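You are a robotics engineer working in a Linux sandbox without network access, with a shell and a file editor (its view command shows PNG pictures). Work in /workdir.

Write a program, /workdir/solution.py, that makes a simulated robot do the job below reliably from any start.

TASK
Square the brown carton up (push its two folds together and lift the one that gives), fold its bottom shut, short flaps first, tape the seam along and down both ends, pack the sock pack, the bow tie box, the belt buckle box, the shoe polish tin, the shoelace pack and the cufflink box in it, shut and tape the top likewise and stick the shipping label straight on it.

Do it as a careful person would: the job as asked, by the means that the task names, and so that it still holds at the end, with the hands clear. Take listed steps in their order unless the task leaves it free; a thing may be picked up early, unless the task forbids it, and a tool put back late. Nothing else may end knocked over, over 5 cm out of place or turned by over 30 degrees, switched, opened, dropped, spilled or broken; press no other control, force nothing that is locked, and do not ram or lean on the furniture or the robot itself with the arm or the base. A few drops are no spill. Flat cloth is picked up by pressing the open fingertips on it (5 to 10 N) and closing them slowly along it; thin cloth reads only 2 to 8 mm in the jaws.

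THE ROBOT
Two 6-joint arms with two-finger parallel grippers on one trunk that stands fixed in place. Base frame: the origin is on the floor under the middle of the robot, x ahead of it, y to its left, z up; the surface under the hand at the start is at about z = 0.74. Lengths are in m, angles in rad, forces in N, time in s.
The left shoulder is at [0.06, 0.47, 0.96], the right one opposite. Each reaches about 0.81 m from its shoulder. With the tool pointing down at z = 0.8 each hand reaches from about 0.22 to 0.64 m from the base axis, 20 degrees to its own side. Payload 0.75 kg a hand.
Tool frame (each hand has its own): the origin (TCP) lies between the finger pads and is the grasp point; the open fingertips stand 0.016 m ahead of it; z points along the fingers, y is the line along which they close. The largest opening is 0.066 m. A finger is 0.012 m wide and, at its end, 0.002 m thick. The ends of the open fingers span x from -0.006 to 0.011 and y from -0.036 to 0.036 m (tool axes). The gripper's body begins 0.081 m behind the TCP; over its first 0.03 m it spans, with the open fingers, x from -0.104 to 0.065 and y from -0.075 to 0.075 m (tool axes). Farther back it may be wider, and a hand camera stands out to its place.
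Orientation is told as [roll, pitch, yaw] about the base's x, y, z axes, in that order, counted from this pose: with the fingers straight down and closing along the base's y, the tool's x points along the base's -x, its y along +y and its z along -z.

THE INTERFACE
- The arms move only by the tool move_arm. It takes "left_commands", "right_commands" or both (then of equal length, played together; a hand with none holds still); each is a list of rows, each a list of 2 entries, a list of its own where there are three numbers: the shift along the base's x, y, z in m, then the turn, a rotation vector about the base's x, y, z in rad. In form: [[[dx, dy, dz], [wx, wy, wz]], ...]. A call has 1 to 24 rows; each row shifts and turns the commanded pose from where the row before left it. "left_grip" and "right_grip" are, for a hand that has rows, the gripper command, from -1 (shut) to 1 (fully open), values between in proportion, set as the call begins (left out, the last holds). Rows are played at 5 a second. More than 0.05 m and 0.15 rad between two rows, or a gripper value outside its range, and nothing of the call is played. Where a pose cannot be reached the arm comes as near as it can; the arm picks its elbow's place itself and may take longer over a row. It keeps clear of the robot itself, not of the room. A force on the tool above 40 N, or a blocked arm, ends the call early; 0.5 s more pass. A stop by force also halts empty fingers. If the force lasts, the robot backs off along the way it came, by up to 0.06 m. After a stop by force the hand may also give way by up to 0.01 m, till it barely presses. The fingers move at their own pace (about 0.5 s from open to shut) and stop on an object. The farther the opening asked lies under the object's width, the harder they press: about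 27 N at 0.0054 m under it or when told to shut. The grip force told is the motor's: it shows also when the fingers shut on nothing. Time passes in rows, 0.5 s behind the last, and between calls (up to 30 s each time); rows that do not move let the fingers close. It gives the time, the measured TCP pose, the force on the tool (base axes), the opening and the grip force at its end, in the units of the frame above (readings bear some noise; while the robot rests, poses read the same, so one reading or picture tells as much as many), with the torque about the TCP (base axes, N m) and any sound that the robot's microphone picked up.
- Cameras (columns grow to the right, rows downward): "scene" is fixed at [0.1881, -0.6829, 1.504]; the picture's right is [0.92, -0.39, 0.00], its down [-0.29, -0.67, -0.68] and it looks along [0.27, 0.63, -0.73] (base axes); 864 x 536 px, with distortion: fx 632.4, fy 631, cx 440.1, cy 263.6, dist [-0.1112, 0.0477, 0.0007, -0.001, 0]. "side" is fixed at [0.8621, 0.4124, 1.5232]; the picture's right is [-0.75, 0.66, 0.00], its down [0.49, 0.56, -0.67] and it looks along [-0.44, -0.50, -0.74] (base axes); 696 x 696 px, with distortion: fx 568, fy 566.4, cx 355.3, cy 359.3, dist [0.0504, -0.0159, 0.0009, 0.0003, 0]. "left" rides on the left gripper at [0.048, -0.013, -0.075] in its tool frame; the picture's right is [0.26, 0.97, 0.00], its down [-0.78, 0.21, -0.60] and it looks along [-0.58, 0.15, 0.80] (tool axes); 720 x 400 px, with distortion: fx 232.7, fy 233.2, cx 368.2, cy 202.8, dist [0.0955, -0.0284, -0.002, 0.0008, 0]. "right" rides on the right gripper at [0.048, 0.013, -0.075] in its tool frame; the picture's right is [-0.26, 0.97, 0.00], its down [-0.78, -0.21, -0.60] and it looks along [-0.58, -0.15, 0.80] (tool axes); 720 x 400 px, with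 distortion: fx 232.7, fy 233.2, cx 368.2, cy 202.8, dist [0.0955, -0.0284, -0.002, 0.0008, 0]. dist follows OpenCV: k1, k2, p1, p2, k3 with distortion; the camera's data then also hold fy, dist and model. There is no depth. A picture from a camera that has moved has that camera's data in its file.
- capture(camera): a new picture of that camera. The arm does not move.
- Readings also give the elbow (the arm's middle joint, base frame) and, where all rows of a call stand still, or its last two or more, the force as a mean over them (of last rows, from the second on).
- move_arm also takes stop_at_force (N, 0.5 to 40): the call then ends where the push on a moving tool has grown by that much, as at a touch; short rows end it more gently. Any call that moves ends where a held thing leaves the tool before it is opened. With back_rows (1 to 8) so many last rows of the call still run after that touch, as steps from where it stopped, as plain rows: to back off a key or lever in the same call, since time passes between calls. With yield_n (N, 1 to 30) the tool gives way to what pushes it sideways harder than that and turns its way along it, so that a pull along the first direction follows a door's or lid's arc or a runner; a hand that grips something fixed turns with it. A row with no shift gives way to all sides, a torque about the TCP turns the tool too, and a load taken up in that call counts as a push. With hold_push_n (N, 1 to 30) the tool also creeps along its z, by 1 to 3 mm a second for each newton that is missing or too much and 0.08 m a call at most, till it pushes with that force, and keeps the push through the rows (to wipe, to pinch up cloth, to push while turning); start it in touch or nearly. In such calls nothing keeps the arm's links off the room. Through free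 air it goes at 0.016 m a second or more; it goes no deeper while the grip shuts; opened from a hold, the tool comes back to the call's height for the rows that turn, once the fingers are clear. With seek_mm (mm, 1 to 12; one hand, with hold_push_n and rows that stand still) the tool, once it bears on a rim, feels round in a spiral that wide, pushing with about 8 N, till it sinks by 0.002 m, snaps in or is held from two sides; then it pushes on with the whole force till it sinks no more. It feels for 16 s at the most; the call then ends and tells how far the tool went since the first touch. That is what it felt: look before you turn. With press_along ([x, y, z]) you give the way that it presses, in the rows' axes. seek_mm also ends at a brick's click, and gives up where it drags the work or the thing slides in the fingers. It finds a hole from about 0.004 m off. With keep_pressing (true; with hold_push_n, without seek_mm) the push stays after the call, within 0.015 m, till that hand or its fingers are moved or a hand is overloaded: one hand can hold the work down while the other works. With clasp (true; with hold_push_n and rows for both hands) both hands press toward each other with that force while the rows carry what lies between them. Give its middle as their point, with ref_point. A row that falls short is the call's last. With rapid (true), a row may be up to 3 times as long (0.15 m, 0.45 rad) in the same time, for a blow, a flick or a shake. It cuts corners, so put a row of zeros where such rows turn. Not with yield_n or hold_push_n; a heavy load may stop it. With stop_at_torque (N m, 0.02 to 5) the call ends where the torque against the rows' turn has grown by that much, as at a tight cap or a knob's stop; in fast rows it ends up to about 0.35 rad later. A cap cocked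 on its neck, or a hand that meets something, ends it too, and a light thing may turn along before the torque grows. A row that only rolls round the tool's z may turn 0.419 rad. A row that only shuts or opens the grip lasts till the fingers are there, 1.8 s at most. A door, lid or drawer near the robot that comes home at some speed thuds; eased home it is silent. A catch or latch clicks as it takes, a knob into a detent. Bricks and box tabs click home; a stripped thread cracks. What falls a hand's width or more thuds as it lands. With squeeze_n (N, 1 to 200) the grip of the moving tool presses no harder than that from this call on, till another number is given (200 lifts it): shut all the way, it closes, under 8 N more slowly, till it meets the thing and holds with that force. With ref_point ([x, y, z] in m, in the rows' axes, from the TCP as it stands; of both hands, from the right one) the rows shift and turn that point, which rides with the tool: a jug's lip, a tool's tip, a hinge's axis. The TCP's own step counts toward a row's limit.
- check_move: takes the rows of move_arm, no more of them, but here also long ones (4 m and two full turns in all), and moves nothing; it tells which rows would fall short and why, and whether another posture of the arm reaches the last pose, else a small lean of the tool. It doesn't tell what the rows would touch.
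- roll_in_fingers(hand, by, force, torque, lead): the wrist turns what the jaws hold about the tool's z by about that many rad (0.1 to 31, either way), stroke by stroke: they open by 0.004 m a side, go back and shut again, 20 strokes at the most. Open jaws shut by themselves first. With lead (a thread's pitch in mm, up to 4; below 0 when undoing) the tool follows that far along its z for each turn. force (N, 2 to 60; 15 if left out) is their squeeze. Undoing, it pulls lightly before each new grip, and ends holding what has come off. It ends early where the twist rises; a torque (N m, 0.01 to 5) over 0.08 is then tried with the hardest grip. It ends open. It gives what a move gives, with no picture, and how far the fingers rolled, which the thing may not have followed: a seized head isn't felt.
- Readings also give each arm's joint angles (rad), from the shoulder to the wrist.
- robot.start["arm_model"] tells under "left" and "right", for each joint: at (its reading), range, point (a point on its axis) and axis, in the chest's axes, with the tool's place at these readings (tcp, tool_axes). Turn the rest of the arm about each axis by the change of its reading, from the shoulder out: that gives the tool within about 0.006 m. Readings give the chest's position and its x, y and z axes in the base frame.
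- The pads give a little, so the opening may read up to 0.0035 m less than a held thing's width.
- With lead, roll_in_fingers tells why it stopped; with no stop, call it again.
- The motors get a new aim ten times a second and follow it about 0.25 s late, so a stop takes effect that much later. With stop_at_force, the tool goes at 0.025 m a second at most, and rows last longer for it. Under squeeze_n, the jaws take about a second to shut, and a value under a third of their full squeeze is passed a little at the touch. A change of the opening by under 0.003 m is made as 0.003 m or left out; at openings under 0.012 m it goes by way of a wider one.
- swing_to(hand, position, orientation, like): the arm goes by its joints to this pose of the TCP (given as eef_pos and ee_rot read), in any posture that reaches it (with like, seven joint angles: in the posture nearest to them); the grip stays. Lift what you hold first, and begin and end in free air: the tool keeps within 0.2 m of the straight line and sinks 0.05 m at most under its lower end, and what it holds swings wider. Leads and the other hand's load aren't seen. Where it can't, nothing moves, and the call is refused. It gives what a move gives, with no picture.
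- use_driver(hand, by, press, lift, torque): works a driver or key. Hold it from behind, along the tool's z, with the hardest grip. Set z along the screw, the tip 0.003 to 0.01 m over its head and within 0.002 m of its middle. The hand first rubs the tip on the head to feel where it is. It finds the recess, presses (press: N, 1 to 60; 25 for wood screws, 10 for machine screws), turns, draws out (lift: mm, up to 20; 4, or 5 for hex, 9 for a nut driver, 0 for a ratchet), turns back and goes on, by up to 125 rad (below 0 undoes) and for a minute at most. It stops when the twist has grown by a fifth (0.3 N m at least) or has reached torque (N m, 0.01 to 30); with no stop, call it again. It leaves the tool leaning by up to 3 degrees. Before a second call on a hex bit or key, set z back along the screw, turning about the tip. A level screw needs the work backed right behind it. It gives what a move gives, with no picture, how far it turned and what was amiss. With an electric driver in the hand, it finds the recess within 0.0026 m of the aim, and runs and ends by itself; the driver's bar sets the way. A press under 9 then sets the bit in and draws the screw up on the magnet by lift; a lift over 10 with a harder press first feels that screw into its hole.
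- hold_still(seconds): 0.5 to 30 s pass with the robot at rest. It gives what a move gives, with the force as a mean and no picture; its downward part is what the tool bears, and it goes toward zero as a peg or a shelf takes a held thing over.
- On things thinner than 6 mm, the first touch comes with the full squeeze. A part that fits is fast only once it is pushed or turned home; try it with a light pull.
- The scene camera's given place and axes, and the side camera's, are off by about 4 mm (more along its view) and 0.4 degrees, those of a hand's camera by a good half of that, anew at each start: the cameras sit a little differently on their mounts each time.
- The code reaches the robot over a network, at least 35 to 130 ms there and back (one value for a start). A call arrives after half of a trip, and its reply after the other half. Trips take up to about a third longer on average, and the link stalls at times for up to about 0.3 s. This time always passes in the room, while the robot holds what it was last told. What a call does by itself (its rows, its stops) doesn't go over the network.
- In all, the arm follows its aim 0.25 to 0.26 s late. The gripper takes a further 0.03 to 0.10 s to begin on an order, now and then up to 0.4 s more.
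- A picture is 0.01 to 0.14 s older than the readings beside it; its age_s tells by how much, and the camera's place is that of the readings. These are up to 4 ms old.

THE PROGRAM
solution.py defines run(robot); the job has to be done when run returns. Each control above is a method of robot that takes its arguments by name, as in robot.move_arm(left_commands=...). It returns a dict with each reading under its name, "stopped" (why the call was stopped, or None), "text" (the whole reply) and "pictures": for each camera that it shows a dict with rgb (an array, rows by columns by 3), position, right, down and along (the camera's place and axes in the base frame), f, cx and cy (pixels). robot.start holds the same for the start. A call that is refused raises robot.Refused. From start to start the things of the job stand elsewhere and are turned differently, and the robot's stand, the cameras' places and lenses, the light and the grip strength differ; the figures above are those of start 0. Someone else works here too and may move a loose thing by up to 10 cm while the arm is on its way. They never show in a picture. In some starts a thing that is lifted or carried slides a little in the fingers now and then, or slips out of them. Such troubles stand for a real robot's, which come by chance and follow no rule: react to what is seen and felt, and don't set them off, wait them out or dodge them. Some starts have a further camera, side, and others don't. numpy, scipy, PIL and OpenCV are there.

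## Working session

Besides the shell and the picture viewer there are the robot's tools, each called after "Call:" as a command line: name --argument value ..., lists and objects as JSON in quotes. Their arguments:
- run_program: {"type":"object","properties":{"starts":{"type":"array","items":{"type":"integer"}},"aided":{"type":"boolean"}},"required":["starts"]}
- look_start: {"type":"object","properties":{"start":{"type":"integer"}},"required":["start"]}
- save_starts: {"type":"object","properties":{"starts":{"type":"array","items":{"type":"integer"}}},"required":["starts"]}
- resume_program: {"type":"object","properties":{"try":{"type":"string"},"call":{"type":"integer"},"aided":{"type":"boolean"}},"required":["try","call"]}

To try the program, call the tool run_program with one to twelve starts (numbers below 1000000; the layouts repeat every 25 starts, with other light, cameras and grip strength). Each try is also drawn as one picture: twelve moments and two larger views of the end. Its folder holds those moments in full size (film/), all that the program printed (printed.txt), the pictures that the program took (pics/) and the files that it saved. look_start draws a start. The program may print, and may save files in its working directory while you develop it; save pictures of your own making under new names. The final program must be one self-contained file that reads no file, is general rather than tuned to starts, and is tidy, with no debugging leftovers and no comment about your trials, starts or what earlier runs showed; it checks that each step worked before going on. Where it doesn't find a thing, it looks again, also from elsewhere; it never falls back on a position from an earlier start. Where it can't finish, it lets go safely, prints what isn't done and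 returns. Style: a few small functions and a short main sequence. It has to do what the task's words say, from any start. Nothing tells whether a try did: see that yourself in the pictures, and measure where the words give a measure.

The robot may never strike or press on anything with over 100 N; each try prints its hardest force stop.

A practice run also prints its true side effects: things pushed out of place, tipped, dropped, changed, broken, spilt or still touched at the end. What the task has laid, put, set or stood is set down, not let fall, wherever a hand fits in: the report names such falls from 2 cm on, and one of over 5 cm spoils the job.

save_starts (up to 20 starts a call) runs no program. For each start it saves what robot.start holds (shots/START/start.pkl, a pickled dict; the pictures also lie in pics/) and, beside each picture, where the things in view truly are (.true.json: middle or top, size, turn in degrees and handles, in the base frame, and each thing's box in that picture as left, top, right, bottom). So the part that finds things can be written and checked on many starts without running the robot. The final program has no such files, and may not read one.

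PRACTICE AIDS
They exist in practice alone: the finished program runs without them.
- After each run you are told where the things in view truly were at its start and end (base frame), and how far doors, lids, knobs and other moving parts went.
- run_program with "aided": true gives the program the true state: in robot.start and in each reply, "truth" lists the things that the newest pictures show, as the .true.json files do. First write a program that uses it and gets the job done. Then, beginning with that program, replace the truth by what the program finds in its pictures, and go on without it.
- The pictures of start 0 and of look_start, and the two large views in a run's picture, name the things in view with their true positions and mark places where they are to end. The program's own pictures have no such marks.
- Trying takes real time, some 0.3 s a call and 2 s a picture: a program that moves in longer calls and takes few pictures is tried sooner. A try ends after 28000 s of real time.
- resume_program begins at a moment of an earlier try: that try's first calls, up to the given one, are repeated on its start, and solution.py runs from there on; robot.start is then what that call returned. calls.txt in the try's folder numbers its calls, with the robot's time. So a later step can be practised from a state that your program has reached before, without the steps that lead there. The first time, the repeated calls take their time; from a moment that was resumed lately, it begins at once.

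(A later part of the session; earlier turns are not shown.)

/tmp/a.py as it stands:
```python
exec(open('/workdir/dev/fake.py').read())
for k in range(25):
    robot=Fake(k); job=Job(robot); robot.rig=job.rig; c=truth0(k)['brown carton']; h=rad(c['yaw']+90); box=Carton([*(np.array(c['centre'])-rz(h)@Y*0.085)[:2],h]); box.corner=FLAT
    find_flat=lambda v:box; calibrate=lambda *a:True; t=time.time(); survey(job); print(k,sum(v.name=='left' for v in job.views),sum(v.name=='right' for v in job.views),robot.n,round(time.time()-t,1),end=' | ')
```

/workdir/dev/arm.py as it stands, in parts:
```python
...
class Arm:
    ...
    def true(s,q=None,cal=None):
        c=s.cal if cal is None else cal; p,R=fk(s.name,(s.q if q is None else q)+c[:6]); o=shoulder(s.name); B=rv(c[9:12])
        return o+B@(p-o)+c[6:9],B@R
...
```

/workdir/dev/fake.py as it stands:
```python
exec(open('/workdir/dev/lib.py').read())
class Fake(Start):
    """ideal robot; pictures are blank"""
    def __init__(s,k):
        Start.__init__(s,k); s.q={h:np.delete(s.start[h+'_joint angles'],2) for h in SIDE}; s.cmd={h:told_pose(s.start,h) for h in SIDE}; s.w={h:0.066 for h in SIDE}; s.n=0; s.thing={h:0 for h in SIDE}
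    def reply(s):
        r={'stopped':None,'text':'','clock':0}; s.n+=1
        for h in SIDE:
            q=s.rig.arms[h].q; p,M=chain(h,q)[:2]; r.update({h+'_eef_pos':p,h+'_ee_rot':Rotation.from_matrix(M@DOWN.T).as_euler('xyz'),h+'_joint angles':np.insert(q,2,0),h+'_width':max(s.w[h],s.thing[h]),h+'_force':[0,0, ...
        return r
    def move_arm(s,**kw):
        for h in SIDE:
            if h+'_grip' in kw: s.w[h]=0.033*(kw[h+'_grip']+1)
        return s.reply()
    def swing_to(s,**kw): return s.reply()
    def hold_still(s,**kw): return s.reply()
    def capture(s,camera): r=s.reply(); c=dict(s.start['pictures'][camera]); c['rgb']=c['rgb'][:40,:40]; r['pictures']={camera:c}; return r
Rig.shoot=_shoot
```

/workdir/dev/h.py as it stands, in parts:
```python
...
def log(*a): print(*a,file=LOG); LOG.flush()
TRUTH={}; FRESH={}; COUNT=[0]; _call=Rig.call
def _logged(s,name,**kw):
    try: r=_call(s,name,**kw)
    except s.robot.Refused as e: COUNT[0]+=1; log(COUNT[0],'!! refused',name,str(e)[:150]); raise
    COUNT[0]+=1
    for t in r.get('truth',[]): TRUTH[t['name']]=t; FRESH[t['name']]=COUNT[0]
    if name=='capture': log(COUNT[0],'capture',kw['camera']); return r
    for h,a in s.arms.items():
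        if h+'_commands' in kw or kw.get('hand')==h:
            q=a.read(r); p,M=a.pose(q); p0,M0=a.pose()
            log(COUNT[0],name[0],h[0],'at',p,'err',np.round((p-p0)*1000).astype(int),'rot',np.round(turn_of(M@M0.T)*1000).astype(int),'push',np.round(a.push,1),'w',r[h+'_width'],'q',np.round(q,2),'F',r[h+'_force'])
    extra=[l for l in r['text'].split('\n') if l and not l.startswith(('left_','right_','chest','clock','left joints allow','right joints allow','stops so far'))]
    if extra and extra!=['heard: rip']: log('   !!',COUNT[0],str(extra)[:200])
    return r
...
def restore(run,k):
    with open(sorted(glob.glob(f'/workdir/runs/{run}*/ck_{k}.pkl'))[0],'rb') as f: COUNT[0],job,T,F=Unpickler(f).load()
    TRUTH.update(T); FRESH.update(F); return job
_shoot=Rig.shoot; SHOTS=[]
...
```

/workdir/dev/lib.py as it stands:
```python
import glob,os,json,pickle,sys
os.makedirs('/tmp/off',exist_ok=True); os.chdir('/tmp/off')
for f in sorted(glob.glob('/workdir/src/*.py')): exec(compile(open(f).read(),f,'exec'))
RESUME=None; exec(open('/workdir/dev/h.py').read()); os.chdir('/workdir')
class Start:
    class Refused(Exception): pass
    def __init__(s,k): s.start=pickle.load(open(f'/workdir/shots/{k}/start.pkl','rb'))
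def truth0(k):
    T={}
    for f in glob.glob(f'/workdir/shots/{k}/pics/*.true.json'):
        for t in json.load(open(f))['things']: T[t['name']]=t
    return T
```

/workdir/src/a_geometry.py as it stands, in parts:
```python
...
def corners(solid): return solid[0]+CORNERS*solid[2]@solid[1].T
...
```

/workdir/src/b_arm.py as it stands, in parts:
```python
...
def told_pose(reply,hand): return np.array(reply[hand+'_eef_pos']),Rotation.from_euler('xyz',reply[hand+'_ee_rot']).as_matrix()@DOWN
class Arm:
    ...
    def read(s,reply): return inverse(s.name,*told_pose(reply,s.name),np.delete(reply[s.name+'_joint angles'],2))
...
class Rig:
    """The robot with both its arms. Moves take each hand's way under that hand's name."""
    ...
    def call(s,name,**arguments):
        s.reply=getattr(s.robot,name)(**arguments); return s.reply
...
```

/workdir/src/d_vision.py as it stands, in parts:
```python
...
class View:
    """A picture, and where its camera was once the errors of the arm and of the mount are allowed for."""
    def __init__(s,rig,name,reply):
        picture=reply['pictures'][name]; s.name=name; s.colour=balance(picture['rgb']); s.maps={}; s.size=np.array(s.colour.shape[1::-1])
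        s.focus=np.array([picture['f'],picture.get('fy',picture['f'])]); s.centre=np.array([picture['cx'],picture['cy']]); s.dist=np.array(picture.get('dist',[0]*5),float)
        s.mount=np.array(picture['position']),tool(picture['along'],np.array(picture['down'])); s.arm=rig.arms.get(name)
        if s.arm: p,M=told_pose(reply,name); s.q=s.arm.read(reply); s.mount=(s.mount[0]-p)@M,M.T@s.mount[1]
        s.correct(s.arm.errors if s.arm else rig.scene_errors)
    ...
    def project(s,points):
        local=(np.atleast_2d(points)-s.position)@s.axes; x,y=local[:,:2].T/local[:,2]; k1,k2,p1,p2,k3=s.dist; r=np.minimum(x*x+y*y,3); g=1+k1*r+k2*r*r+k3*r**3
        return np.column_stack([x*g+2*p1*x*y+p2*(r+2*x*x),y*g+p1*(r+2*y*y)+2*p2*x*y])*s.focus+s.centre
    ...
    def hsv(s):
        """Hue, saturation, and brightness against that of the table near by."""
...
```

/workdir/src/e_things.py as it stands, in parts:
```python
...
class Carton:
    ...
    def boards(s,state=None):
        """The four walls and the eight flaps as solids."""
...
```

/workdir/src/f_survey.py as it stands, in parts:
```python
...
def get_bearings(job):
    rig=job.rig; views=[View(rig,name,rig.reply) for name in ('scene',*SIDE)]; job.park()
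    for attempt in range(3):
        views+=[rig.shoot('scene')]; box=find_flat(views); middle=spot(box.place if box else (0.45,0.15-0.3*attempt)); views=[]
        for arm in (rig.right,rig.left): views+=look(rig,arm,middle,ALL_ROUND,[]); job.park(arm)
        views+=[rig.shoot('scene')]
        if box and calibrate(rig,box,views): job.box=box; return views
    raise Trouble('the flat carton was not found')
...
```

Call:
run_program --starts '[9,2,13,1]' --aided true

```text
start 9: the program crashed; ended at 9 s after 9 calls; force stops 0; side effects: none; picture: runs/065_start9/film.png
truly, at the start (base frame, m): brown carton middle [0.574, -0.297, 0.742], turned -92.0 degrees; sock pack middle [0.342, -0.022, 0.759], turned -84.0 degrees; brown carton inside top [0.527, -0.295, 0.828], turned -92.0 degrees; bow tie box middle [0.387, -0.153, 0.753], turned -91.0 degrees; belt buckle box middle [0.445, 0.036, 0.752], turned -87.0 degrees; shoe polish tin middle [0.546, 0.01, 0.751], turned -94.0 degrees; shoelace pack middle [0.501, -0.094, 0.75], turned -156.0 degrees; cufflink box middle [0.31, 0.101, 0.755], turned 12.0 degrees; shipping label middle [0.64, -0.085, 0.815], turned -85.0 degrees; brown carton front bottom flap middle [0.477, -0.293, 0.742], turned to 0.0 degrees (shut 90.0, open 0.0); brown carton left bottom flap middle [0.483, -0.258, 0.749], turned to 0.0 degrees (shut 90.0, open 0.0); small sail middle [0.405, 0.131, 0.779], turned -90.0 degrees; brown carton back bottom flap middle [0.471, -0.463, 0.752], turned to 0.0 degrees (shut 90.0, open 0.0); small sail middle [0.405, 0.186, 0.779], turned -90.0 degrees; brown carton left wall middle [0.575, -0.262, 0.749], turned to 2.0 degrees (shut 90.0, open 0.0); brown carton right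 bottom flap middle [0.473, -0.498, 0.745], turned to -0.0 degrees (shut 90.0, open 0.0)
truly, at the end (base frame, m): brown carton middle [0.574, -0.297, 0.742], turned -92.0 degrees; sock pack middle [0.342, -0.022, 0.759], turned -84.0 degrees; brown carton inside top [0.527, -0.295, 0.828], turned -92.0 degrees; bow tie box middle [0.387, -0.153, 0.753], turned -91.0 degrees; belt buckle box middle [0.445, 0.036, 0.752], turned -87.0 degrees; shoe polish tin middle [0.546, 0.01, 0.751], turned -94.0 degrees; shoelace pack middle [0.501, -0.094, 0.75], turned -156.0 degrees; cufflink box middle [0.31, 0.101, 0.755], turned 12.0 degrees; shipping label middle [0.64, -0.085, 0.815], turned -85.0 degrees; brown carton back bottom flap middle [0.471, -0.463, 0.752], turned to 0.0 degrees (shut 90.0, open 0.0); brown carton back wall middle [0.567, -0.467, 0.752], turned to 178.0 degrees (shut 90.0, open 0.0); brown carton right bottom flap middle [0.473, -0.498, 0.745], turned to -0.0 degrees (shut 90.0, open 0.0); brown carton right wall middle [0.565, -0.502, 0.745], turned to 2.0 degrees (shut 90.0, open 0.0); brown carton front bottom flap middle [0.477, -0.293, 0.742], turned to 0.0 degrees (shut 90.0, open 0.0); brown carton left bottom flap middle [0.483, -0.258, 0.749], turned to 0.0 degrees (shut 90.0, open 0.0); brown carton left wall middle [0.575, -0.262, 0.749], turned to 2.0 degrees (shut 90.0, open 0.0)
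truly, parts that move: brown carton front bottom flap turns from 90 (shut) to 0 (open) degrees: 0 at the start, 0 to 0 on the way, 0 at the end; brown carton left bottom flap turns from 90 (shut) to 0 (open) degrees: 0 at the start, 0 to 0 on the way, 0 at the end; brown carton back bottom flap turns from 90 (shut) to 0 (open) degrees: 0 at the start, 0 to 0 on the way, 0 at the end; brown carton left wall turns from 90 (shut) to 0 (open) degrees: 2 at the start, 2 to 2 on the way, 2 at the end; brown carton right bottom flap turns from 90 (shut) to 0 (open) degrees: -0 at the start, -0 to -0 on the way, -0 at the end; brown carton back wall turns from 90 (shut) to 0 (open) degrees: 178 at the start, 178 to 178 on the way, 178 at the end; brown carton right wall turns from 90 (shut) to 0 (open) degrees: 2 at the start, 2 to 2 on the way, 2 at the end
LL_ROUND,[]); job.park(arm)
                                            ~~~~^^^^^^^^^^^^^^^^^^^^^^^^^^^^^
  File "solution.py", line 399, in look
    if q[2]>0.8 and gaps(body(arm,q),stack(ROOM+solids)).min()>0.02: travel(rig,arm,q,solids); views.append(rig.shoot(arm.name)); break
                                                                                                            ~~~~~~~~~^^^^^^^^^^
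  File "solution.py", line 534, in _kept
    v=_shoot(s,name); SHOTS.append((COUNT[0],name,{k:w for k,w in s.reply.items() if k not in('pictures','text')}))
  File "solution.py", line 189, in shoot
    def shoot(s,name): return View(s,name,s.call('capture',camera=name))
                              ~~~~^^^^^^^^^^^^^^^^^^^^^^^^^^^^^^^^^^^^^^
  File "solution.py", line 283, in __init__
    if s.arm: p,M=told_pose(reply,name); s.q=s.arm.read(reply); s.mount=(s.mount[0]-p)@M,M.T@s.mount[1]
                  ~~~~~~~~~^^^^^^^^^^^^
  File "solution.py", line 65, in told_pose
    def told_pose(reply,hand): return np.array(reply[hand+'_eef_pos']),Rotation.from_euler('xyz',reply[hand+'_ee_rot']).as_matrix()@DOWN
                                               ~~~~~^^^^^^^^^^^^^^^^^
KeyError: 'right_eef_pos'

During handling of the above exception, another exception occurred:

Traceback (most recent call last):
  File "solution.py", line 549, in run
    for n in ('scene','left','right'): job.rig.shoot(n)
                                       ~~~~~~~~~~~~~^^^
  File "solution.py", line 534, in _kept
    v=_shoot(s,name); SHOTS.append((COUNT[0],name,{k:w for k,w in s.reply.items() if k not in('pictures','text')}))
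  File "solution.py", line 189, in shoot
    def shoot(s,name): return View(s,name,s.call('capture',camera=name))
                              ~~~~^^^^^^^^^^^^^^^^^^^^^^^^^^^^^^^^^^^^^^
  File "solution.py", line 283, in __init__
    if s.arm: p,M=told_pose(reply,name); s.q=s.arm.read(reply); s.mount=(s.mount[0]-p)@M,M.T@s.mount[1]
                  ~~~~~~~~~^^^^^^^^^^^^
  File "solution.py", line 65, in told_pose
    def told_pose(reply,hand): return np.array(reply[hand+'_eef_pos']),Rotation.from_euler('xyz',reply[hand+'_ee_rot']).as_matrix()@DOWN
                                               ~~~~~^^^^^^^^^^^^^^^^^
KeyError: 'left_eef_pos'

start 2: the program crashed; ended at 9 s after 9 calls; force stops 0; side effects: none; picture: runs/065_start2/film.png
truly, at the start (base frame, m): brown carton middle [0.355, -0.232, 0.742], turned -87.0 degrees; sock pack middle [0.302, -0.048, 0.759], turned -93.0 degrees; brown carton inside top [0.308, -0.234, 0.828], turned -87.0 degrees; bow tie box middle [0.393, -0.05, 0.753], turned 162.0 degrees; belt buckle box middle [0.618, -0.181, 0.752], turned -121.0 degrees; shoe polish tin middle [0.403, 0.05, 0.751], turned -110.0 degrees; shoelace pack middle [0.497, 0.006, 0.75], turned 146.0 degrees; cufflink box middle [0.287, 0.057, 0.755], turned -97.0 degrees; shipping label middle [0.593, 0.047, 0.815], turned -97.0 degrees; brown carton back wall middle [0.365, -0.401, 0.752], turned to 178.0 degrees (shut 90.0, open 0.0); small sail middle [0.355, 0.181, 0.779], turned -90.0 degrees; brown carton back bottom flap middle [0.269, -0.407, 0.752], turned to 0.0 degrees (shut 90.0, open 0.0); brown carton back top flap middle [0.461, -0.396, 0.752], turned to 0.0 degrees (shut 90.0, open 0.0); small sail middle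 [0.355, 0.236, 0.779], turned -90.0 degrees; topmast middle [0.49, 0.155, 0.783], turned -70.0 degrees; brown carton front bottom flap middle [0.259, -0.237, 0.742], turned to 0.0 degrees (shut 90.0, open 0.0)
truly, at the end (base frame, m): brown carton middle [0.355, -0.232, 0.742], turned -87.0 degrees; sock pack middle [0.302, -0.048, 0.759], turned -93.0 degrees; brown carton inside top [0.308, -0.234, 0.828], turned -87.0 degrees; bow tie box middle [0.393, -0.05, 0.753], turned 162.0 degrees; belt buckle box middle [0.618, -0.181, 0.752], turned -121.0 degrees; shoe polish tin middle [0.403, 0.05, 0.751], turned -110.0 degrees; shoelace pack middle [0.497, 0.006, 0.75], turned 146.0 degrees; cufflink box middle [0.287, 0.057, 0.755], turned -97.0 degrees; shipping label middle [0.593, 0.047, 0.815], turned -97.0 degrees; brown carton back bottom flap middle [0.269, -0.407, 0.752], turned to 0.0 degrees (shut 90.0, open 0.0); brown carton back wall middle [0.365, -0.401, 0.752], turned to 178.0 degrees (shut 90.0, open 0.0); brown carton front bottom flap middle [0.259, -0.237, 0.742], turned to 0.0 degrees (shut 90.0, open 0.0); brown carton back top flap middle [0.461, -0.396, 0.752], turned to 0.0 degrees (shut 90.0, open 0.0); brown carton left bottom flap middle [0.261, -0.202, 0.749], turned to 0.0 degrees (shut 90.0, open 0.0); brown carton left wall middle [0.353, -0.196, 0.749], turned to 2.0 degrees (shut 90.0, open 0.0); brown carton front top flap middle [0.451, -0.226, 0.742], turned to 0.0 degrees (shut 90.0, open 0.0)
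truly, parts that move: brown carton back wall turns from 90 (shut) to 0 (open) degrees: 178 at the start, 178 to 178 on the way, 178 at the end; brown carton back bottom flap turns from 90 (shut) to 0 (open) degrees: 0 at the start, 0 to 0 on the way, 0 at the end; brown carton back top flap turns from 90 (shut) to 0 (open) degrees: 0 at the start, 0 to 0 on the way, 0 at the end; brown carton front bottom flap turns from 90 (shut) to 0 (open) degrees: 0 at the start, 0 to 0 on the way, 0 at the end; brown carton left wall turns from 90 (shut) to 0 (open) degrees: 2 at the start, 2 to 2 on the way, 2 at the end; brown carton front top flap turns from 90 (shut) to 0 (open) degrees: 0 at the start, 0 to 0 on the way, 0 at the end; brown carton left bottom flap turns from 90 (shut) to 0 (open) degrees: 0 at the start, 0 to 0 on the way, 0 at the end
LL_ROUND,[]); job.park(arm)
                                            ~~~~^^^^^^^^^^^^^^^^^^^^^^^^^^^^^
  File "solution.py", line 399, in look
    if q[2]>0.8 and gaps(body(arm,q),stack(ROOM+solids)).min()>0.02: travel(rig,arm,q,solids); views.append(rig.shoot(arm.name)); break
                                                                                                            ~~~~~~~~~^^^^^^^^^^
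  File "solution.py", line 534, in _kept
    v=_shoot(s,name); SHOTS.append((COUNT[0],name,{k:w for k,w in s.reply.items() if k not in('pictures','text')}))
  File "solution.py", line 189, in shoot
    def shoot(s,name): return View(s,name,s.call('capture',camera=name))
                              ~~~~^^^^^^^^^^^^^^^^^^^^^^^^^^^^^^^^^^^^^^
  File "solution.py", line 283, in __init__
    if s.arm: p,M=told_pose(reply,name); s.q=s.arm.read(reply); s.mount=(s.mount[0]-p)@M,M.T@s.mount[1]
                  ~~~~~~~~~^^^^^^^^^^^^
  File "solution.py", line 65, in told_pose
    def told_pose(reply,hand): return np.array(reply[hand+'_eef_pos']),Rotation.from_euler('xyz',reply[hand+'_ee_rot']).as_matrix()@DOWN
                                               ~~~~~^^^^^^^^^^^^^^^^^
KeyError: 'right_eef_pos'

During handling of the above exception, another exception occurred:

Traceback (most recent call last):
  File "solution.py", line 549, in run
    for n in ('scene','left','right'): job.rig.shoot(n)
                                       ~~~~~~~~~~~~~^^^
  File "solution.py", line 534, in _kept
    v=_shoot(s,name); SHOTS.append((COUNT[0],name,{k:w for k,w in s.reply.items() if k not in('pictures','text')}))
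  File "solution.py", line 189, in shoot
    def shoot(s,name): return View(s,name,s.call('capture',camera=name))
                              ~~~~^^^^^^^^^^^^^^^^^^^^^^^^^^^^^^^^^^^^^^
  File "solution.py", line 283, in __init__
    if s.arm: p,M=told_pose(reply,name); s.q=s.arm.read(reply); s.mount=(s.mount[0]-p)@M,M.T@s.mount[1]
                  ~~~~~~~~~^^^^^^^^^^^^
  File "solution.py", line 65, in told_pose
    def told_pose(reply,hand): return np.array(reply[hand+'_eef_pos']),Rotation.from_euler('xyz',reply[hand+'_ee_rot']).as_matrix()@DOWN
                                               ~~~~~^^^^^^^^^^^^^^^^^
KeyError: 'left_eef_pos'

start 13: the program crashed; ended at 9 s after 9 calls; force stops 0; side effects: none; picture: runs/065_start13/film.png
truly, at the start (base frame, m): brown carton middle [0.428, -0.172, 0.742], turned -110.0 degrees; sock pack middle [0.282, 0.067, 0.759], turned -23.0 degrees; brown carton inside top [0.384, -0.156, 0.828], turned -110.0 degrees; bow tie box middle [0.387, 0.084, 0.753], turned -91.0 degrees; belt buckle box middle [0.398, 0.194, 0.752], turned 168.0 degrees; shoe polish tin middle [0.498, 0.154, 0.751], turned -150.0 degrees; shoelace pack middle [0.515, 0.02, 0.75], turned 21.0 degrees; cufflink box middle [0.315, 0.19, 0.755], turned -69.0 degrees; shipping label middle [0.618, 0.166, 0.815], turned -108.0 degrees; brown carton left bottom flap middle [0.354, -0.107, 0.749], turned to 0.0 degrees (shut 90.0, open 0.0); brown carton left wall middle [0.441, -0.139, 0.749], turned to 2.0 degrees (shut 90.0, open 0.0); brown carton front bottom flap middle [0.338, -0.139, 0.742], turned to 0.0 degrees (shut 90.0, open 0.0); brown carton left top flap middle [0.527, -0.171, 0.749], turned to 0.0 degrees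 (shut 90.0, open 0.0); brown carton front top flap middle [0.519, -0.205, 0.742], turned to 0.0 degrees (shut 90.0, open 0.0); brown carton back wall middle [0.37, -0.332, 0.752], turned to 178.0 degrees (shut 90.0, open 0.0); brown carton back bottom flap middle [0.279, -0.298, 0.752], turned to 0.0 degrees (shut 90.0, open 0.0)
truly, at the end (base frame, m): brown carton middle [0.428, -0.172, 0.742], turned -110.0 degrees; sock pack middle [0.282, 0.067, 0.759], turned -23.0 degrees; brown carton inside top [0.384, -0.156, 0.828], turned -110.0 degrees; bow tie box middle [0.387, 0.084, 0.753], turned -91.0 degrees; belt buckle box middle [0.398, 0.194, 0.752], turned 168.0 degrees; shoe polish tin middle [0.498, 0.154, 0.751], turned -150.0 degrees; shoelace pack middle [0.515, 0.02, 0.75], turned 21.0 degrees; cufflink box middle [0.315, 0.19, 0.755], turned -69.0 degrees; shipping label middle [0.618, 0.166, 0.815], turned -108.0 degrees; brown carton back wall middle [0.37, -0.332, 0.752], turned to 178.0 degrees (shut 90.0, open 0.0); brown carton back bottom flap middle [0.279, -0.298, 0.752], turned to 0.0 degrees (shut 90.0, open 0.0); brown carton right wall middle [0.358, -0.365, 0.745], turned to 2.0 degrees (shut 90.0, open 0.0); brown carton right bottom flap middle [0.271, -0.333, 0.745], turned to -0.0 degrees (shut 90.0, open 0.0); brown carton back top flap middle [0.46, -0.365, 0.752], turned to 0.0 degrees (shut 90.0, open 0.0); brown carton right top flap middle [0.444, -0.396, 0.745], turned to -0.0 degrees (shut 90.0, open 0.0); small sail middle [0.355, 0.391, 0.779], turned -90.0 degrees
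truly, parts that move: brown carton left bottom flap turns from 90 (shut) to 0 (open) degrees: 0 at the start, 0 to 0 on the way, 0 at the end; brown carton left wall turns from 90 (shut) to 0 (open) degrees: 2 at the start, 2 to 2 on the way, 2 at the end; brown carton front bottom flap turns from 90 (shut) to 0 (open) degrees: 0 at the start, 0 to 0 on the way, 0 at the end; brown carton left top flap turns from 90 (shut) to 0 (open) degrees: 0 at the start, 0 to 0 on the way, 0 at the end; brown carton front top flap turns from 90 (shut) to 0 (open) degrees: 0 at the start, 0 to 0 on the way, 0 at the end; brown carton back wall turns from 90 (shut) to 0 (open) degrees: 178 at the start, 178 to 178 on the way, 178 at the end; brown carton back bottom flap turns from 90 (shut) to 0 (open) degrees: 0 at the start, 0 to 0 on the way, 0 at the end; brown carton right wall turns from 90 (shut) to 0 (open) degrees: 2 at the start, 2 to 2 on the way, 2 at the end
LL_ROUND,[]); job.park(arm)
                                            ~~~~^^^^^^^^^^^^^^^^^^^^^^^^^^^^^
  File "solution.py", line 399, in look
    if q[2]>0.8 and gaps(body(arm,q),stack(ROOM+solids)).min()>0.02: travel(rig,arm,q,solids); views.append(rig.shoot(arm.name)); break
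                                                                                                            ~~~~~~~~~^^^^^^^^^^
  File "solution.py", line 534, in _kept
    v=_shoot(s,name); SHOTS.append((COUNT[0],name,{k:w for k,w in s.reply.items() if k not in('pictures','text')}))
  File "solution.py", line 189, in shoot
    def shoot(s,name): return View(s,name,s.call('capture',camera=name))
                              ~~~~^^^^^^^^^^^^^^^^^^^^^^^^^^^^^^^^^^^^^^
  File "solution.py", line 283, in __init__
    if s.arm: p,M=told_pose(reply,name); s.q=s.arm.read(reply); s.mount=(s.mount[0]-p)@M,M.T@s.mount[1]
                  ~~~~~~~~~^^^^^^^^^^^^
  File "solution.py", line 65, in told_pose
    def told_pose(reply,hand): return np.array(reply[hand+'_eef_pos']),Rotation.from_euler('xyz',reply[hand+'_ee_rot']).as_matrix()@DOWN
                                               ~~~~~^^^^^^^^^^^^^^^^^
KeyError: 'right_eef_pos'

During handling of the above exception, another exception occurred:

Traceback (most recent call last):
  File "solution.py", line 549, in run
    for n in ('scene','left','right'): job.rig.shoot(n)
                                       ~~~~~~~~~~~~~^^^
  File "solution.py", line 534, in _kept
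    v=_shoot(s,name); SHOTS.append((COUNT[0],name,{k:w for k,w in s.reply.items() if k not in('pictures','text')}))
  File "solution.py", line 189, in shoot
    def shoot(s,name): return View(s,name,s.call('capture',camera=name))
                              ~~~~^^^^^^^^^^^^^^^^^^^^^^^^^^^^^^^^^^^^^^
  File "solution.py", line 283, in __init__
    if s.arm: p,M=told_pose(reply,name); s.q=s.arm.read(reply); s.mount=(s.mount[0]-p)@M,M.T@s.mount[1]
                  ~~~~~~~~~^^^^^^^^^^^^
  File "solution.py", line 65, in told_pose
    def told_pose(reply,hand): return np.array(reply[hand+'_eef_pos']),Rotation.from_euler('xyz',reply[hand+'_ee_rot']).as_matrix()@DOWN
                                               ~~~~~^^^^^^^^^^^^^^^^^
KeyError: 'left_eef_pos'

start 1: the program crashed; ended at 10 s after 9 calls; force stops 0; side effects: none; picture: runs/065_start1/film.png
truly, at the start (base frame, m): brown carton middle [0.468, -0.1, 0.742], turned -65.0 degrees; sock pack middle [0.352, 0.13, 0.759], turned -177.0 degrees; brown carton inside top [0.425, -0.12, 0.828], turned -65.0 degrees; bow tie box middle [0.463, 0.122, 0.753], turned -141.0 degrees; belt buckle box middle [0.427, 0.224, 0.752], turned 52.0 degrees; shoe polish tin middle [0.511, 0.233, 0.751], turned -92.0 degrees; shoelace pack middle [0.561, 0.13, 0.75], turned -71.0 degrees; cufflink box middle [0.312, 0.27, 0.755], turned -97.0 degrees; shipping label middle [0.649, 0.141, 0.815], turned -82.0 degrees; small sail middle [0.405, 0.331, 0.779], turned -90.0 degrees; small sail middle [0.405, 0.386, 0.779], turned -90.0 degrees; brown carton left bottom flap middle [0.369, -0.108, 0.749], turned to 0.0 degrees (shut 90.0, open 0.0); topmast middle [0.54, 0.305, 0.783], turned -70.0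 degrees; brown carton front bottom flap middle [0.381, -0.141, 0.742], turned to 0.0 degrees (shut 90.0, open 0.0); sail stand middle [0.405, 0.385, 0.77], turned -90.0 degrees; small sail middle [0.405, 0.441, 0.779], turned -90.0 degrees
truly, at the end (base frame, m): brown carton middle [0.468, -0.1, 0.742], turned -65.0 degrees; sock pack middle [0.352, 0.13, 0.759], turned -177.0 degrees; brown carton inside top [0.425, -0.12, 0.828], turned -65.0 degrees; bow tie box middle [0.463, 0.122, 0.753], turned -141.0 degrees; belt buckle box middle [0.427, 0.224, 0.752], turned 52.0 degrees; shoe polish tin middle [0.511, 0.233, 0.751], turned -92.0 degrees; shoelace pack middle [0.561, 0.13, 0.75], turned -71.0 degrees; cufflink box middle [0.312, 0.27, 0.755], turned -97.0 degrees; shipping label middle [0.649, 0.141, 0.815], turned -82.0 degrees; brown carton back bottom flap middle [0.453, -0.295, 0.752], turned to 0.0 degrees (shut 90.0, open 0.0); brown carton back wall middle [0.54, -0.254, 0.752], turned to 178.0 degrees (shut 90.0, open 0.0); brown carton right bottom flap middle [0.471, -0.325, 0.745], turned to -0.0 degrees (shut 90.0, open 0.0); brown carton front bottom flap middle [0.381, -0.141, 0.742], turned to 0.0 degrees (shut 90.0, open 0.0); brown carton right wall middle [0.555, -0.286, 0.745], turned to 2.0 degrees (shut 90.0, open 0.0); brown carton left bottom flap middle [0.369, -0.108, 0.749], turned to 0.0 degrees (shut 90.0, open 0.0); brown carton left wall middle [0.453, -0.069, 0.749], turned to 2.0 degrees (shut 90.0, open 0.0)
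truly, parts that move: brown carton left bottom flap turns from 90 (shut) to 0 (open) degrees: 0 at the start, 0 to 0 on the way, 0 at the end; brown carton front bottom flap turns from 90 (shut) to 0 (open) degrees: 0 at the start, 0 to 0 on the way, 0 at the end; brown carton back bottom flap turns from 90 (shut) to 0 (open) degrees: 0 at the start, 0 to 0 on the way, 0 at the end; brown carton back wall turns from 90 (shut) to 0 (open) degrees: 178 at the start, 178 to 178 on the way, 178 at the end; brown carton right bottom flap turns from 90 (shut) to 0 (open) degrees: -0 at the start, -0 to -0 on the way, -0 at the end; brown carton right wall turns from 90 (shut) to 0 (open) degrees: 2 at the start, 2 to 2 on the way, 2 at the end; brown carton left wall turns from 90 (shut) to 0 (open) degrees: 2 at the start, 2 to 2 on the way, 2 at the end
LL_ROUND,[]); job.park(arm)
                                            ~~~~^^^^^^^^^^^^^^^^^^^^^^^^^^^^^
  File "solution.py", line 399, in look
    if q[2]>0.8 and gaps(body(arm,q),stack(ROOM+solids)).min()>0.02: travel(rig,arm,q,solids); views.append(rig.shoot(arm.name)); break
                                                                                                            ~~~~~~~~~^^^^^^^^^^
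  File "solution.py", line 534, in _kept
    v=_shoot(s,name); SHOTS.append((COUNT[0],name,{k:w for k,w in s.reply.items() if k not in('pictures','text')}))
  File "solution.py", line 189, in shoot
    def shoot(s,name): return View(s,name,s.call('capture',camera=name))
                              ~~~~^^^^^^^^^^^^^^^^^^^^^^^^^^^^^^^^^^^^^^
  File "solution.py", line 283, in __init__
    if s.arm: p,M=told_pose(reply,name); s.q=s.arm.read(reply); s.mount=(s.mount[0]-p)@M,M.T@s.mount[1]
                  ~~~~~~~~~^^^^^^^^^^^^
  File "solution.py", line 65, in told_pose
    def told_pose(reply,hand): return np.array(reply[hand+'_eef_pos']),Rotation.from_euler('xyz',reply[hand+'_ee_rot']).as_matrix()@DOWN
                                               ~~~~~^^^^^^^^^^^^^^^^^
KeyError: 'right_eef_pos'

During handling of the above exception, another exception occurred:

Traceback (most recent call last):
  File "solution.py", line 549, in run
    for n in ('scene','left','right'): job.rig.shoot(n)
                                       ~~~~~~~~~~~~~^^^
  File "solution.py", line 534, in _kept
    v=_shoot(s,name); SHOTS.append((COUNT[0],name,{k:w for k,w in s.reply.items() if k not in('pictures','text')}))
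  File "solution.py", line 189, in shoot
    def shoot(s,name): return View(s,name,s.call('capture',camera=name))
                              ~~~~^^^^^^^^^^^^^^^^^^^^^^^^^^^^^^^^^^^^^^
  File "solution.py", line 283, in __init__
    if s.arm: p,M=told_pose(reply,name); s.q=s.arm.read(reply); s.mount=(s.mount[0]-p)@M,M.T@s.mount[1]
                  ~~~~~~~~~^^^^^^^^^^^^
  File "solution.py", line 65, in told_pose
    def told_pose(reply,hand): return np.array(reply[hand+'_eef_pos']),Rotation.from_euler('xyz',reply[hand+'_ee_rot']).as_matrix()@DOWN
                                               ~~~~~^^^^^^^^^^^^^^^^^
KeyError: 'left_eef_pos'
```

```bash
cd /workdir; python3 - <<'E'
import re
def sub(f,a,b):
    s=open(f).read(); assert a in s,(f,a); open(f,'w').write(s.replace(a,b))
sub('src/b_arm.py',"return View(s,name,s.call('capture',camera=name))","return View(s,name,s.robot.capture(camera=name)['pictures'][name])")
sub('src/d_vision.py',"""def __init__(s,rig,name,reply):
        picture=reply['pictures'][name]; s.name""","""def __init__(s,rig,name,picture):
        s.name""")
sub('src/d_vision.py',"p,M=told_pose(reply,name); s.q=s.arm.read(reply)","p,M=told_pose(rig.reply,name); s.q=s.arm.read(rig.reply)")
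sub('src/f_survey.py',"[View(rig,name,rig.reply) for","[View(rig,name,rig.reply['pictures'][name]) for")
sub('dev/h.py',"""    if name=='capture': log(COUNT[0],'capture',kw['camera']); return r
""","")
sub('dev/h.py',"""    v=_shoot(s,name); SHOTS.append((COUNT[0],name,{k:w for k,w in s.reply.items() if k not in('pictures','text')}))
    with open('shots.pkl','wb') as f: pickle.dump(SHOTS,f)
    return v""","""    r=s.robot.capture(camera=name); COUNT[0]+=1; log(COUNT[0],'capture',name); c=r['pictures'][name]
    for t in r.get('truth',[]): TRUTH[t['name']]=t; FRESH[t['name']]=COUNT[0]
    with open('shots.pkl','ab') as f: pickle.dump((COUNT[0],name,{k:w for k,w in s.reply.items() if k not in('pictures','text','truth')},{k:w for k,w in c.items() if k!='rgb'},int(c['rgb'][::7,::7].sum()),r.get('truth',[])),f)
    return View(s,name,c)""")
sub('dev/fake.py',"r=s.reply(); c=dict","r={}; c=dict")
E
cat > sub.py <<'E'
def sub(f,a,b,n=1):
    import glob
    f=glob.glob('/workdir/src/'+f+'*.py')[0] if len(f)==1 else '/workdir/'+f
    s=open(f).read(); assert s.count(a)>=1 and (n==0 or s.count(a)==n),(f,s.count(a),a); open(f,'w').write(s.replace(a,b))
E
./mk; python3 /tmp/a.py | cut -c1-100
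```

```text
0 15 9 33 0.3 | 1 15 9 33 0.3 | 2 15 9 34 0.3 | 3 15 9 34 0.3 | 4 15 9 33 0.3 | 5 15 9 33 0.3 | 6 15
```

Call:
run_program --starts '[9]' --aided true

```text
start 9: the program ran to its end; ended at 88 s after 57 calls; force stops 0; side effects: none; picture: runs/066_start9/film.png
truly, at the start (base frame, m): brown carton middle [0.574, -0.297, 0.742], turned -92.0 degrees; sock pack middle [0.342, -0.022, 0.759], turned -84.0 degrees; brown carton inside top [0.527, -0.295, 0.828], turned -92.0 degrees; bow tie box middle [0.387, -0.153, 0.753], turned -91.0 degrees; belt buckle box middle [0.445, 0.036, 0.752], turned -87.0 degrees; shoe polish tin middle [0.546, 0.01, 0.751], turned -94.0 degrees; shoelace pack middle [0.501, -0.094, 0.75], turned -156.0 degrees; cufflink box middle [0.31, 0.101, 0.755], turned 12.0 degrees; shipping label middle [0.64, -0.085, 0.815], turned -85.0 degrees; brown carton front bottom flap middle [0.477, -0.293, 0.742], turned to 0.0 degrees (shut 90.0, open 0.0); brown carton left bottom flap middle [0.483, -0.258, 0.749], turned to 0.0 degrees (shut 90.0, open 0.0); small sail middle [0.405, 0.131, 0.779], turned -90.0 degrees; brown carton back bottom flap middle [0.471, -0.463, 0.752], turned to 0.0 degrees (shut 90.0, open 0.0); small sail middle [0.405, 0.186, 0.779], turned -90.0 degrees; brown carton left wall middle [0.575, -0.262, 0.749], turned to 2.0 degrees (shut 90.0, open 0.0); brown carton right bottom flap middle [0.473, -0.498, 0.745], turned to -0.0 degrees (shut 90.0, open 0.0)
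truly, at the end (base frame, m): brown carton middle [0.574, -0.297, 0.742], turned -92.0 degrees; sock pack middle [0.342, -0.022, 0.759], turned -84.0 degrees; brown carton inside top [0.527, -0.295, 0.828], turned -92.0 degrees; bow tie box middle [0.387, -0.153, 0.753], turned -91.0 degrees; belt buckle box middle [0.445, 0.036, 0.752], turned -87.0 degrees; shoe polish tin middle [0.546, 0.01, 0.751], turned -94.0 degrees; shoelace pack middle [0.501, -0.094, 0.75], turned -156.0 degrees; cufflink box middle [0.31, 0.101, 0.755], turned 12.0 degrees; shipping label middle [0.64, -0.085, 0.815], turned -85.0 degrees; lifeboat middle [0.355, 0.515, 0.748], turned -100.0 degrees; model cannon middle [0.356, 0.382, 0.751], turned -115.0 degrees; brown carton back bottom flap middle [0.471, -0.463, 0.752], turned to 0.0 degrees (shut 90.0, open 0.0); brown carton right bottom flap middle [0.473, -0.498, 0.745], turned to -0.0 degrees (shut 90.0, open 0.0); ship hull middle [0.55, 0.495, 0.791], turned -90.0 degrees; ship cabin middle [0.37, 0.665, 0.759], turned -82.0 degrees; small sail middle [0.405, 0.241, 0.779], turned -90.0 degrees
truly, parts that move: brown carton front bottom flap turns from 90 (shut) to 0 (open) degrees: 0 at the start, 0 to 0 on the way, 0 at the end; brown carton left bottom flap turns from 90 (shut) to 0 (open) degrees: 0 at the start, 0 to 0 on the way, 0 at the end; brown carton back bottom flap turns from 90 (shut) to 0 (open) degrees: 0 at the start, 0 to 0 on the way, 0 at the end; brown carton left wall turns from 90 (shut) to 0 (open) degrees: 2 at the start, 2 to 2 on the way, 2 at the end; brown carton right bottom flap turns from 90 (shut) to 0 (open) degrees: -0 at the start, -0 to -0 on the way, -0 at the end; brown carton back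 wall turns from 90 (shut) to 0 (open) degrees: 178 at the start, 178 to 178 on the way, 178 at the end; brown carton right wall turns from 90 (shut) to 0 (open) degrees: 2 at the start, 2 to 2 on the way, 2 at the end; brown carton right top flap turns from 90 (shut) to 0 (open) degrees: -0 at the start, -0 to -0 on the way, -0 at the end
done 0
```

```bash
cd /workdir; grep -A3 '##' runs/066*/log.txt | grep -v ' at \[' | cut -c1-200; ls runs/066*/pics | wc -l; cat >> dev/lib.py <<'E'
def shots(run):
    """[(call,name,reply,picture,truth)] of a run"""
    d=sorted(glob.glob(f'/workdir/runs/{run}*'))[-1]; out=[]; f=open(d+'/shots.pkl','rb'); pics={}
    for p in sorted(glob.glob(d+'/pics/*.png')): pics.setdefault(p.split('_')[-1][:-4],[]).append(p)
    while True:
        try: out.append(pickle.load(f))
        except EOFError: break
    for name in pics:
        mine=[s for s in out if s[1]==name]
        for s,p in zip(mine[::-1],pics[name][::-1]): s[3]['file']=p
    return out
def view_of(rig,s):
    rig.reply=s[2]; rgb=cv2.imread(s[3]['file'])[:,:,::-1].copy(); assert int(rgb[::7,::7].sum())==s[4],s[3]['file']; v=View(rig,s[1],dict(s[3],rgb=rgb)); v.rgb=rgb; v.call=s[0]; return v
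def sketch(v,hulls,im=None,col=(0,255,0)):
    im=(255*(v.rgb[:,:,::-1]/255.)**0.8).astype(np.uint8).copy() if im is None else im
    for P in hulls:
        if ((P-v.position)@v.axes[:,2]).min()>0.01: cv2.polylines(im,[cv2.convexHull((np.clip(v.project(P),-2000,2000)*16).astype(np.int32))],True,col,1,cv2.LINE_AA,4)
    return im
def montage(ims,cols,w=480,name='m'):
    h=int(w*ims[0].shape[0]/ims[0].shape[1]); ims=[cv2.resize(i if i.ndim==3 else cv2.cvtColor(i,cv2.COLOR_GRAY2BGR),(w,h),interpolation=cv2.INTER_AREA) for i in ims]
    while len(ims)%cols: ims.append(ims[0]*0)
    cv2.imwrite(f'/workdir/v/{name}.png',np.vstack([np.hstack(ims[i:i+cols]) for i in range(0,len(ims),cols)]))
E
cat > /tmp/a.py <<'E'
exec(open('/workdir/dev/lib.py').read())
job=restore('066',1); V=[view_of(job.rig,s) for s in shots('066')]
montage([sketch(v,[corners(b) for b in job.box.boards()]) for v in V[1:]][::2],4,420)
E
python3 /tmp/a.py
```

```text
## STEP 0 survey at call 0 0s
--
## 35 cal True 0.95 7s n=14 [ 0.57  -0.387 -0.04 ] ERR [-1 -5  0] -0.3 
 [  9   3  -7 -39  -6  34  -2  -3  -3   2   0  -3   0   1  -1  -3  -2   0]
 [  0   6 -15 -22  -9  26  -4  -2   1   0   8   0   1   1   0   0  -5   0]
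 [ 2  2 -4 -2 -1 -1]
--
## END at call 57 43s
58
```

View /workdir/v/m.png

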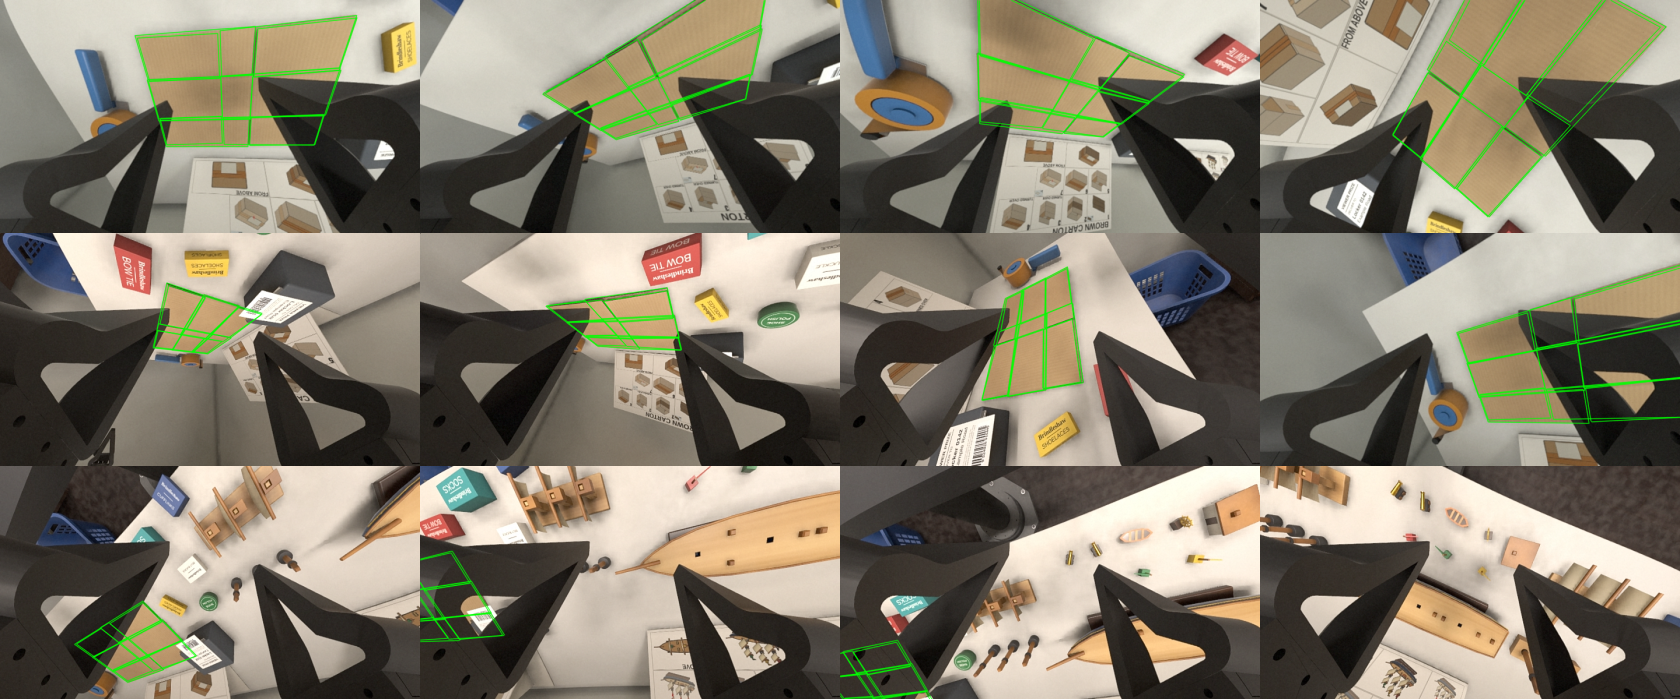

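```bash
cd /workdir; cat > /tmp/a.py <<'E'
exec(open('/workdir/dev/lib.py').read())
ims=[]
for k in range(0,25):
    st=Start(k); rig=Rig(st); t=truth0(k).get('belt buckle box')
    for n in ('left','scene'):
        f=f'shots/{k}/pics/000_{n}.true.json'; b=[t for t in json.load(open(f))['things'] if t['name']=='belt buckle box']
        if not b: continue
        box=[v for kk,v in b[0].items() if 'box' in kk][0]; c=((box[0]+box[2])/2,(box[1]+box[3])/2); r=int(max(box[2]-box[0],box[3]-box[1])*0.9)+4
        v=View(rig,n,st.start['pictures'][n]); a=cv2.getRectSubPix(st.start['pictures'][n]['rgb'][:,:,::-1].copy(),(2*r,2*r),c); w=cv2.getRectSubPix(np.clip((v.hsv()[2]-0.6)*255/0.8,0,255).astype(np.uint8),(2*r,2*r),c)
        ims.append(np.hstack([cv2.resize(a,(100,100)),cv2.cvtColor(cv2.resize(w,(100,100)),cv2.COLOR_GRAY2BGR)])); cv2.putText(ims[-1],f'{k}{n[0]}',(2,10),0,.4,(0,0,255),1)
montage(ims,7,200)
E
python3 /tmp/a.py
```

```text
Traceback (most recent call last):
  File "/tmp/a.py", line 8, in <module>
    box=[v for kk,v in b[0].items() if 'box' in kk][0]; c=((box[0]+box[2])/2,(box[1]+box[3])/2); r=int(max(box[2]-box[0],box[3]-box[1])*0.9)+4
        ~~~~~~~~~~~~~~~~~~~~~~~~~~~~~~~~~~~~~~~~~~~^^^
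IndexError: list index out of range
```

View /workdir/v/m.png

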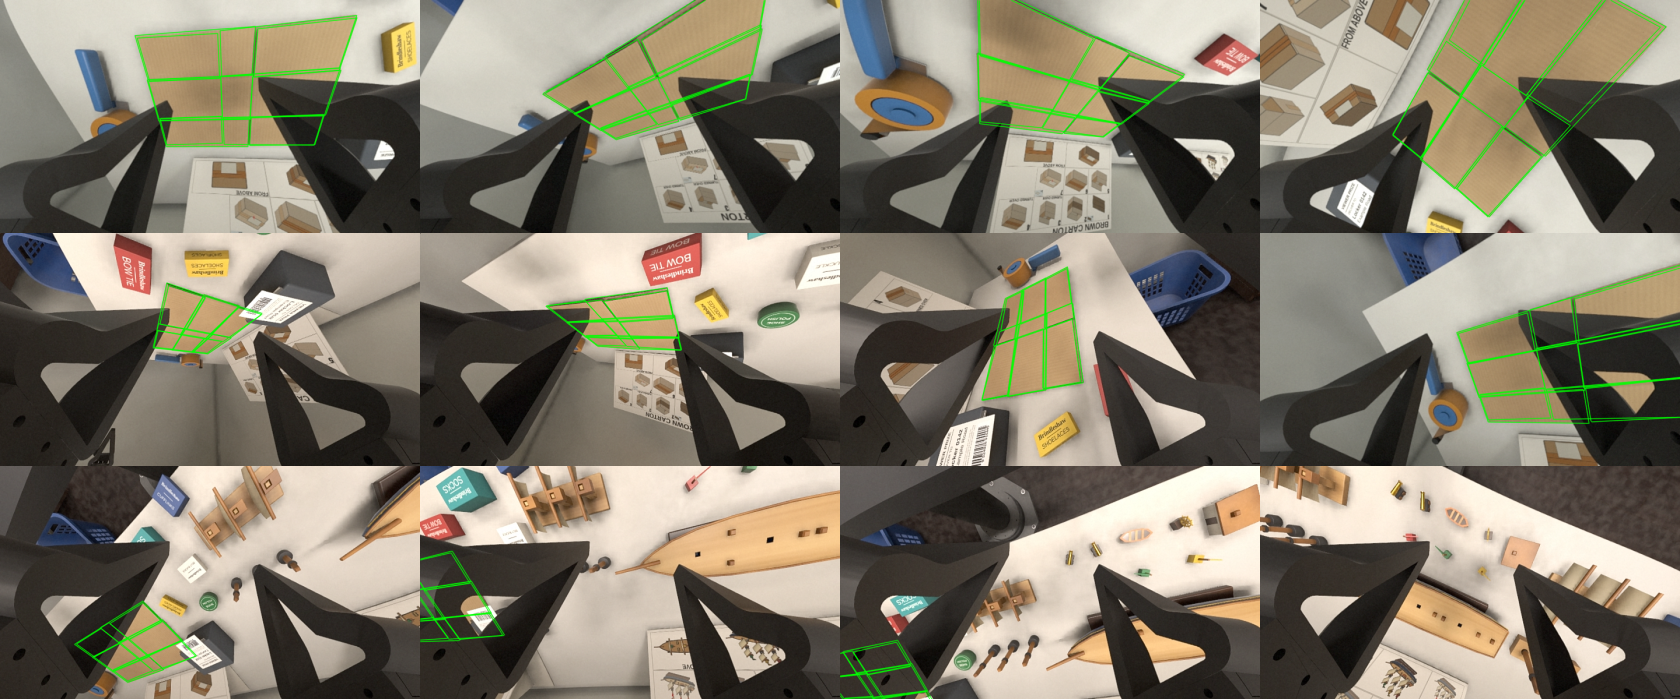

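```bash
cd /workdir; python3 - <<'E'
s=open('/tmp/a.py').read()
s=s.replace("box=[v for kk,v in b[0].items() if 'box' in kk][0]; c=((box[0]+box[2])/2,(box[1]+box[3])/2); r=int(max(box[2]-box[0],box[3]-box[1])*0.9)+4","v=View(rig,n,st.start['pictures'][n]); c=tuple(map(float,v.project(np.array(t['centre']))[0])); r=int(0.06*v.focus[0]/((np.array(t['centre'])-v.position)@v.axes[:,2]))")
open('/tmp/a.py','w').write(s)
E
python3 /tmp/a.py && echo ok
```

```text
ok
```

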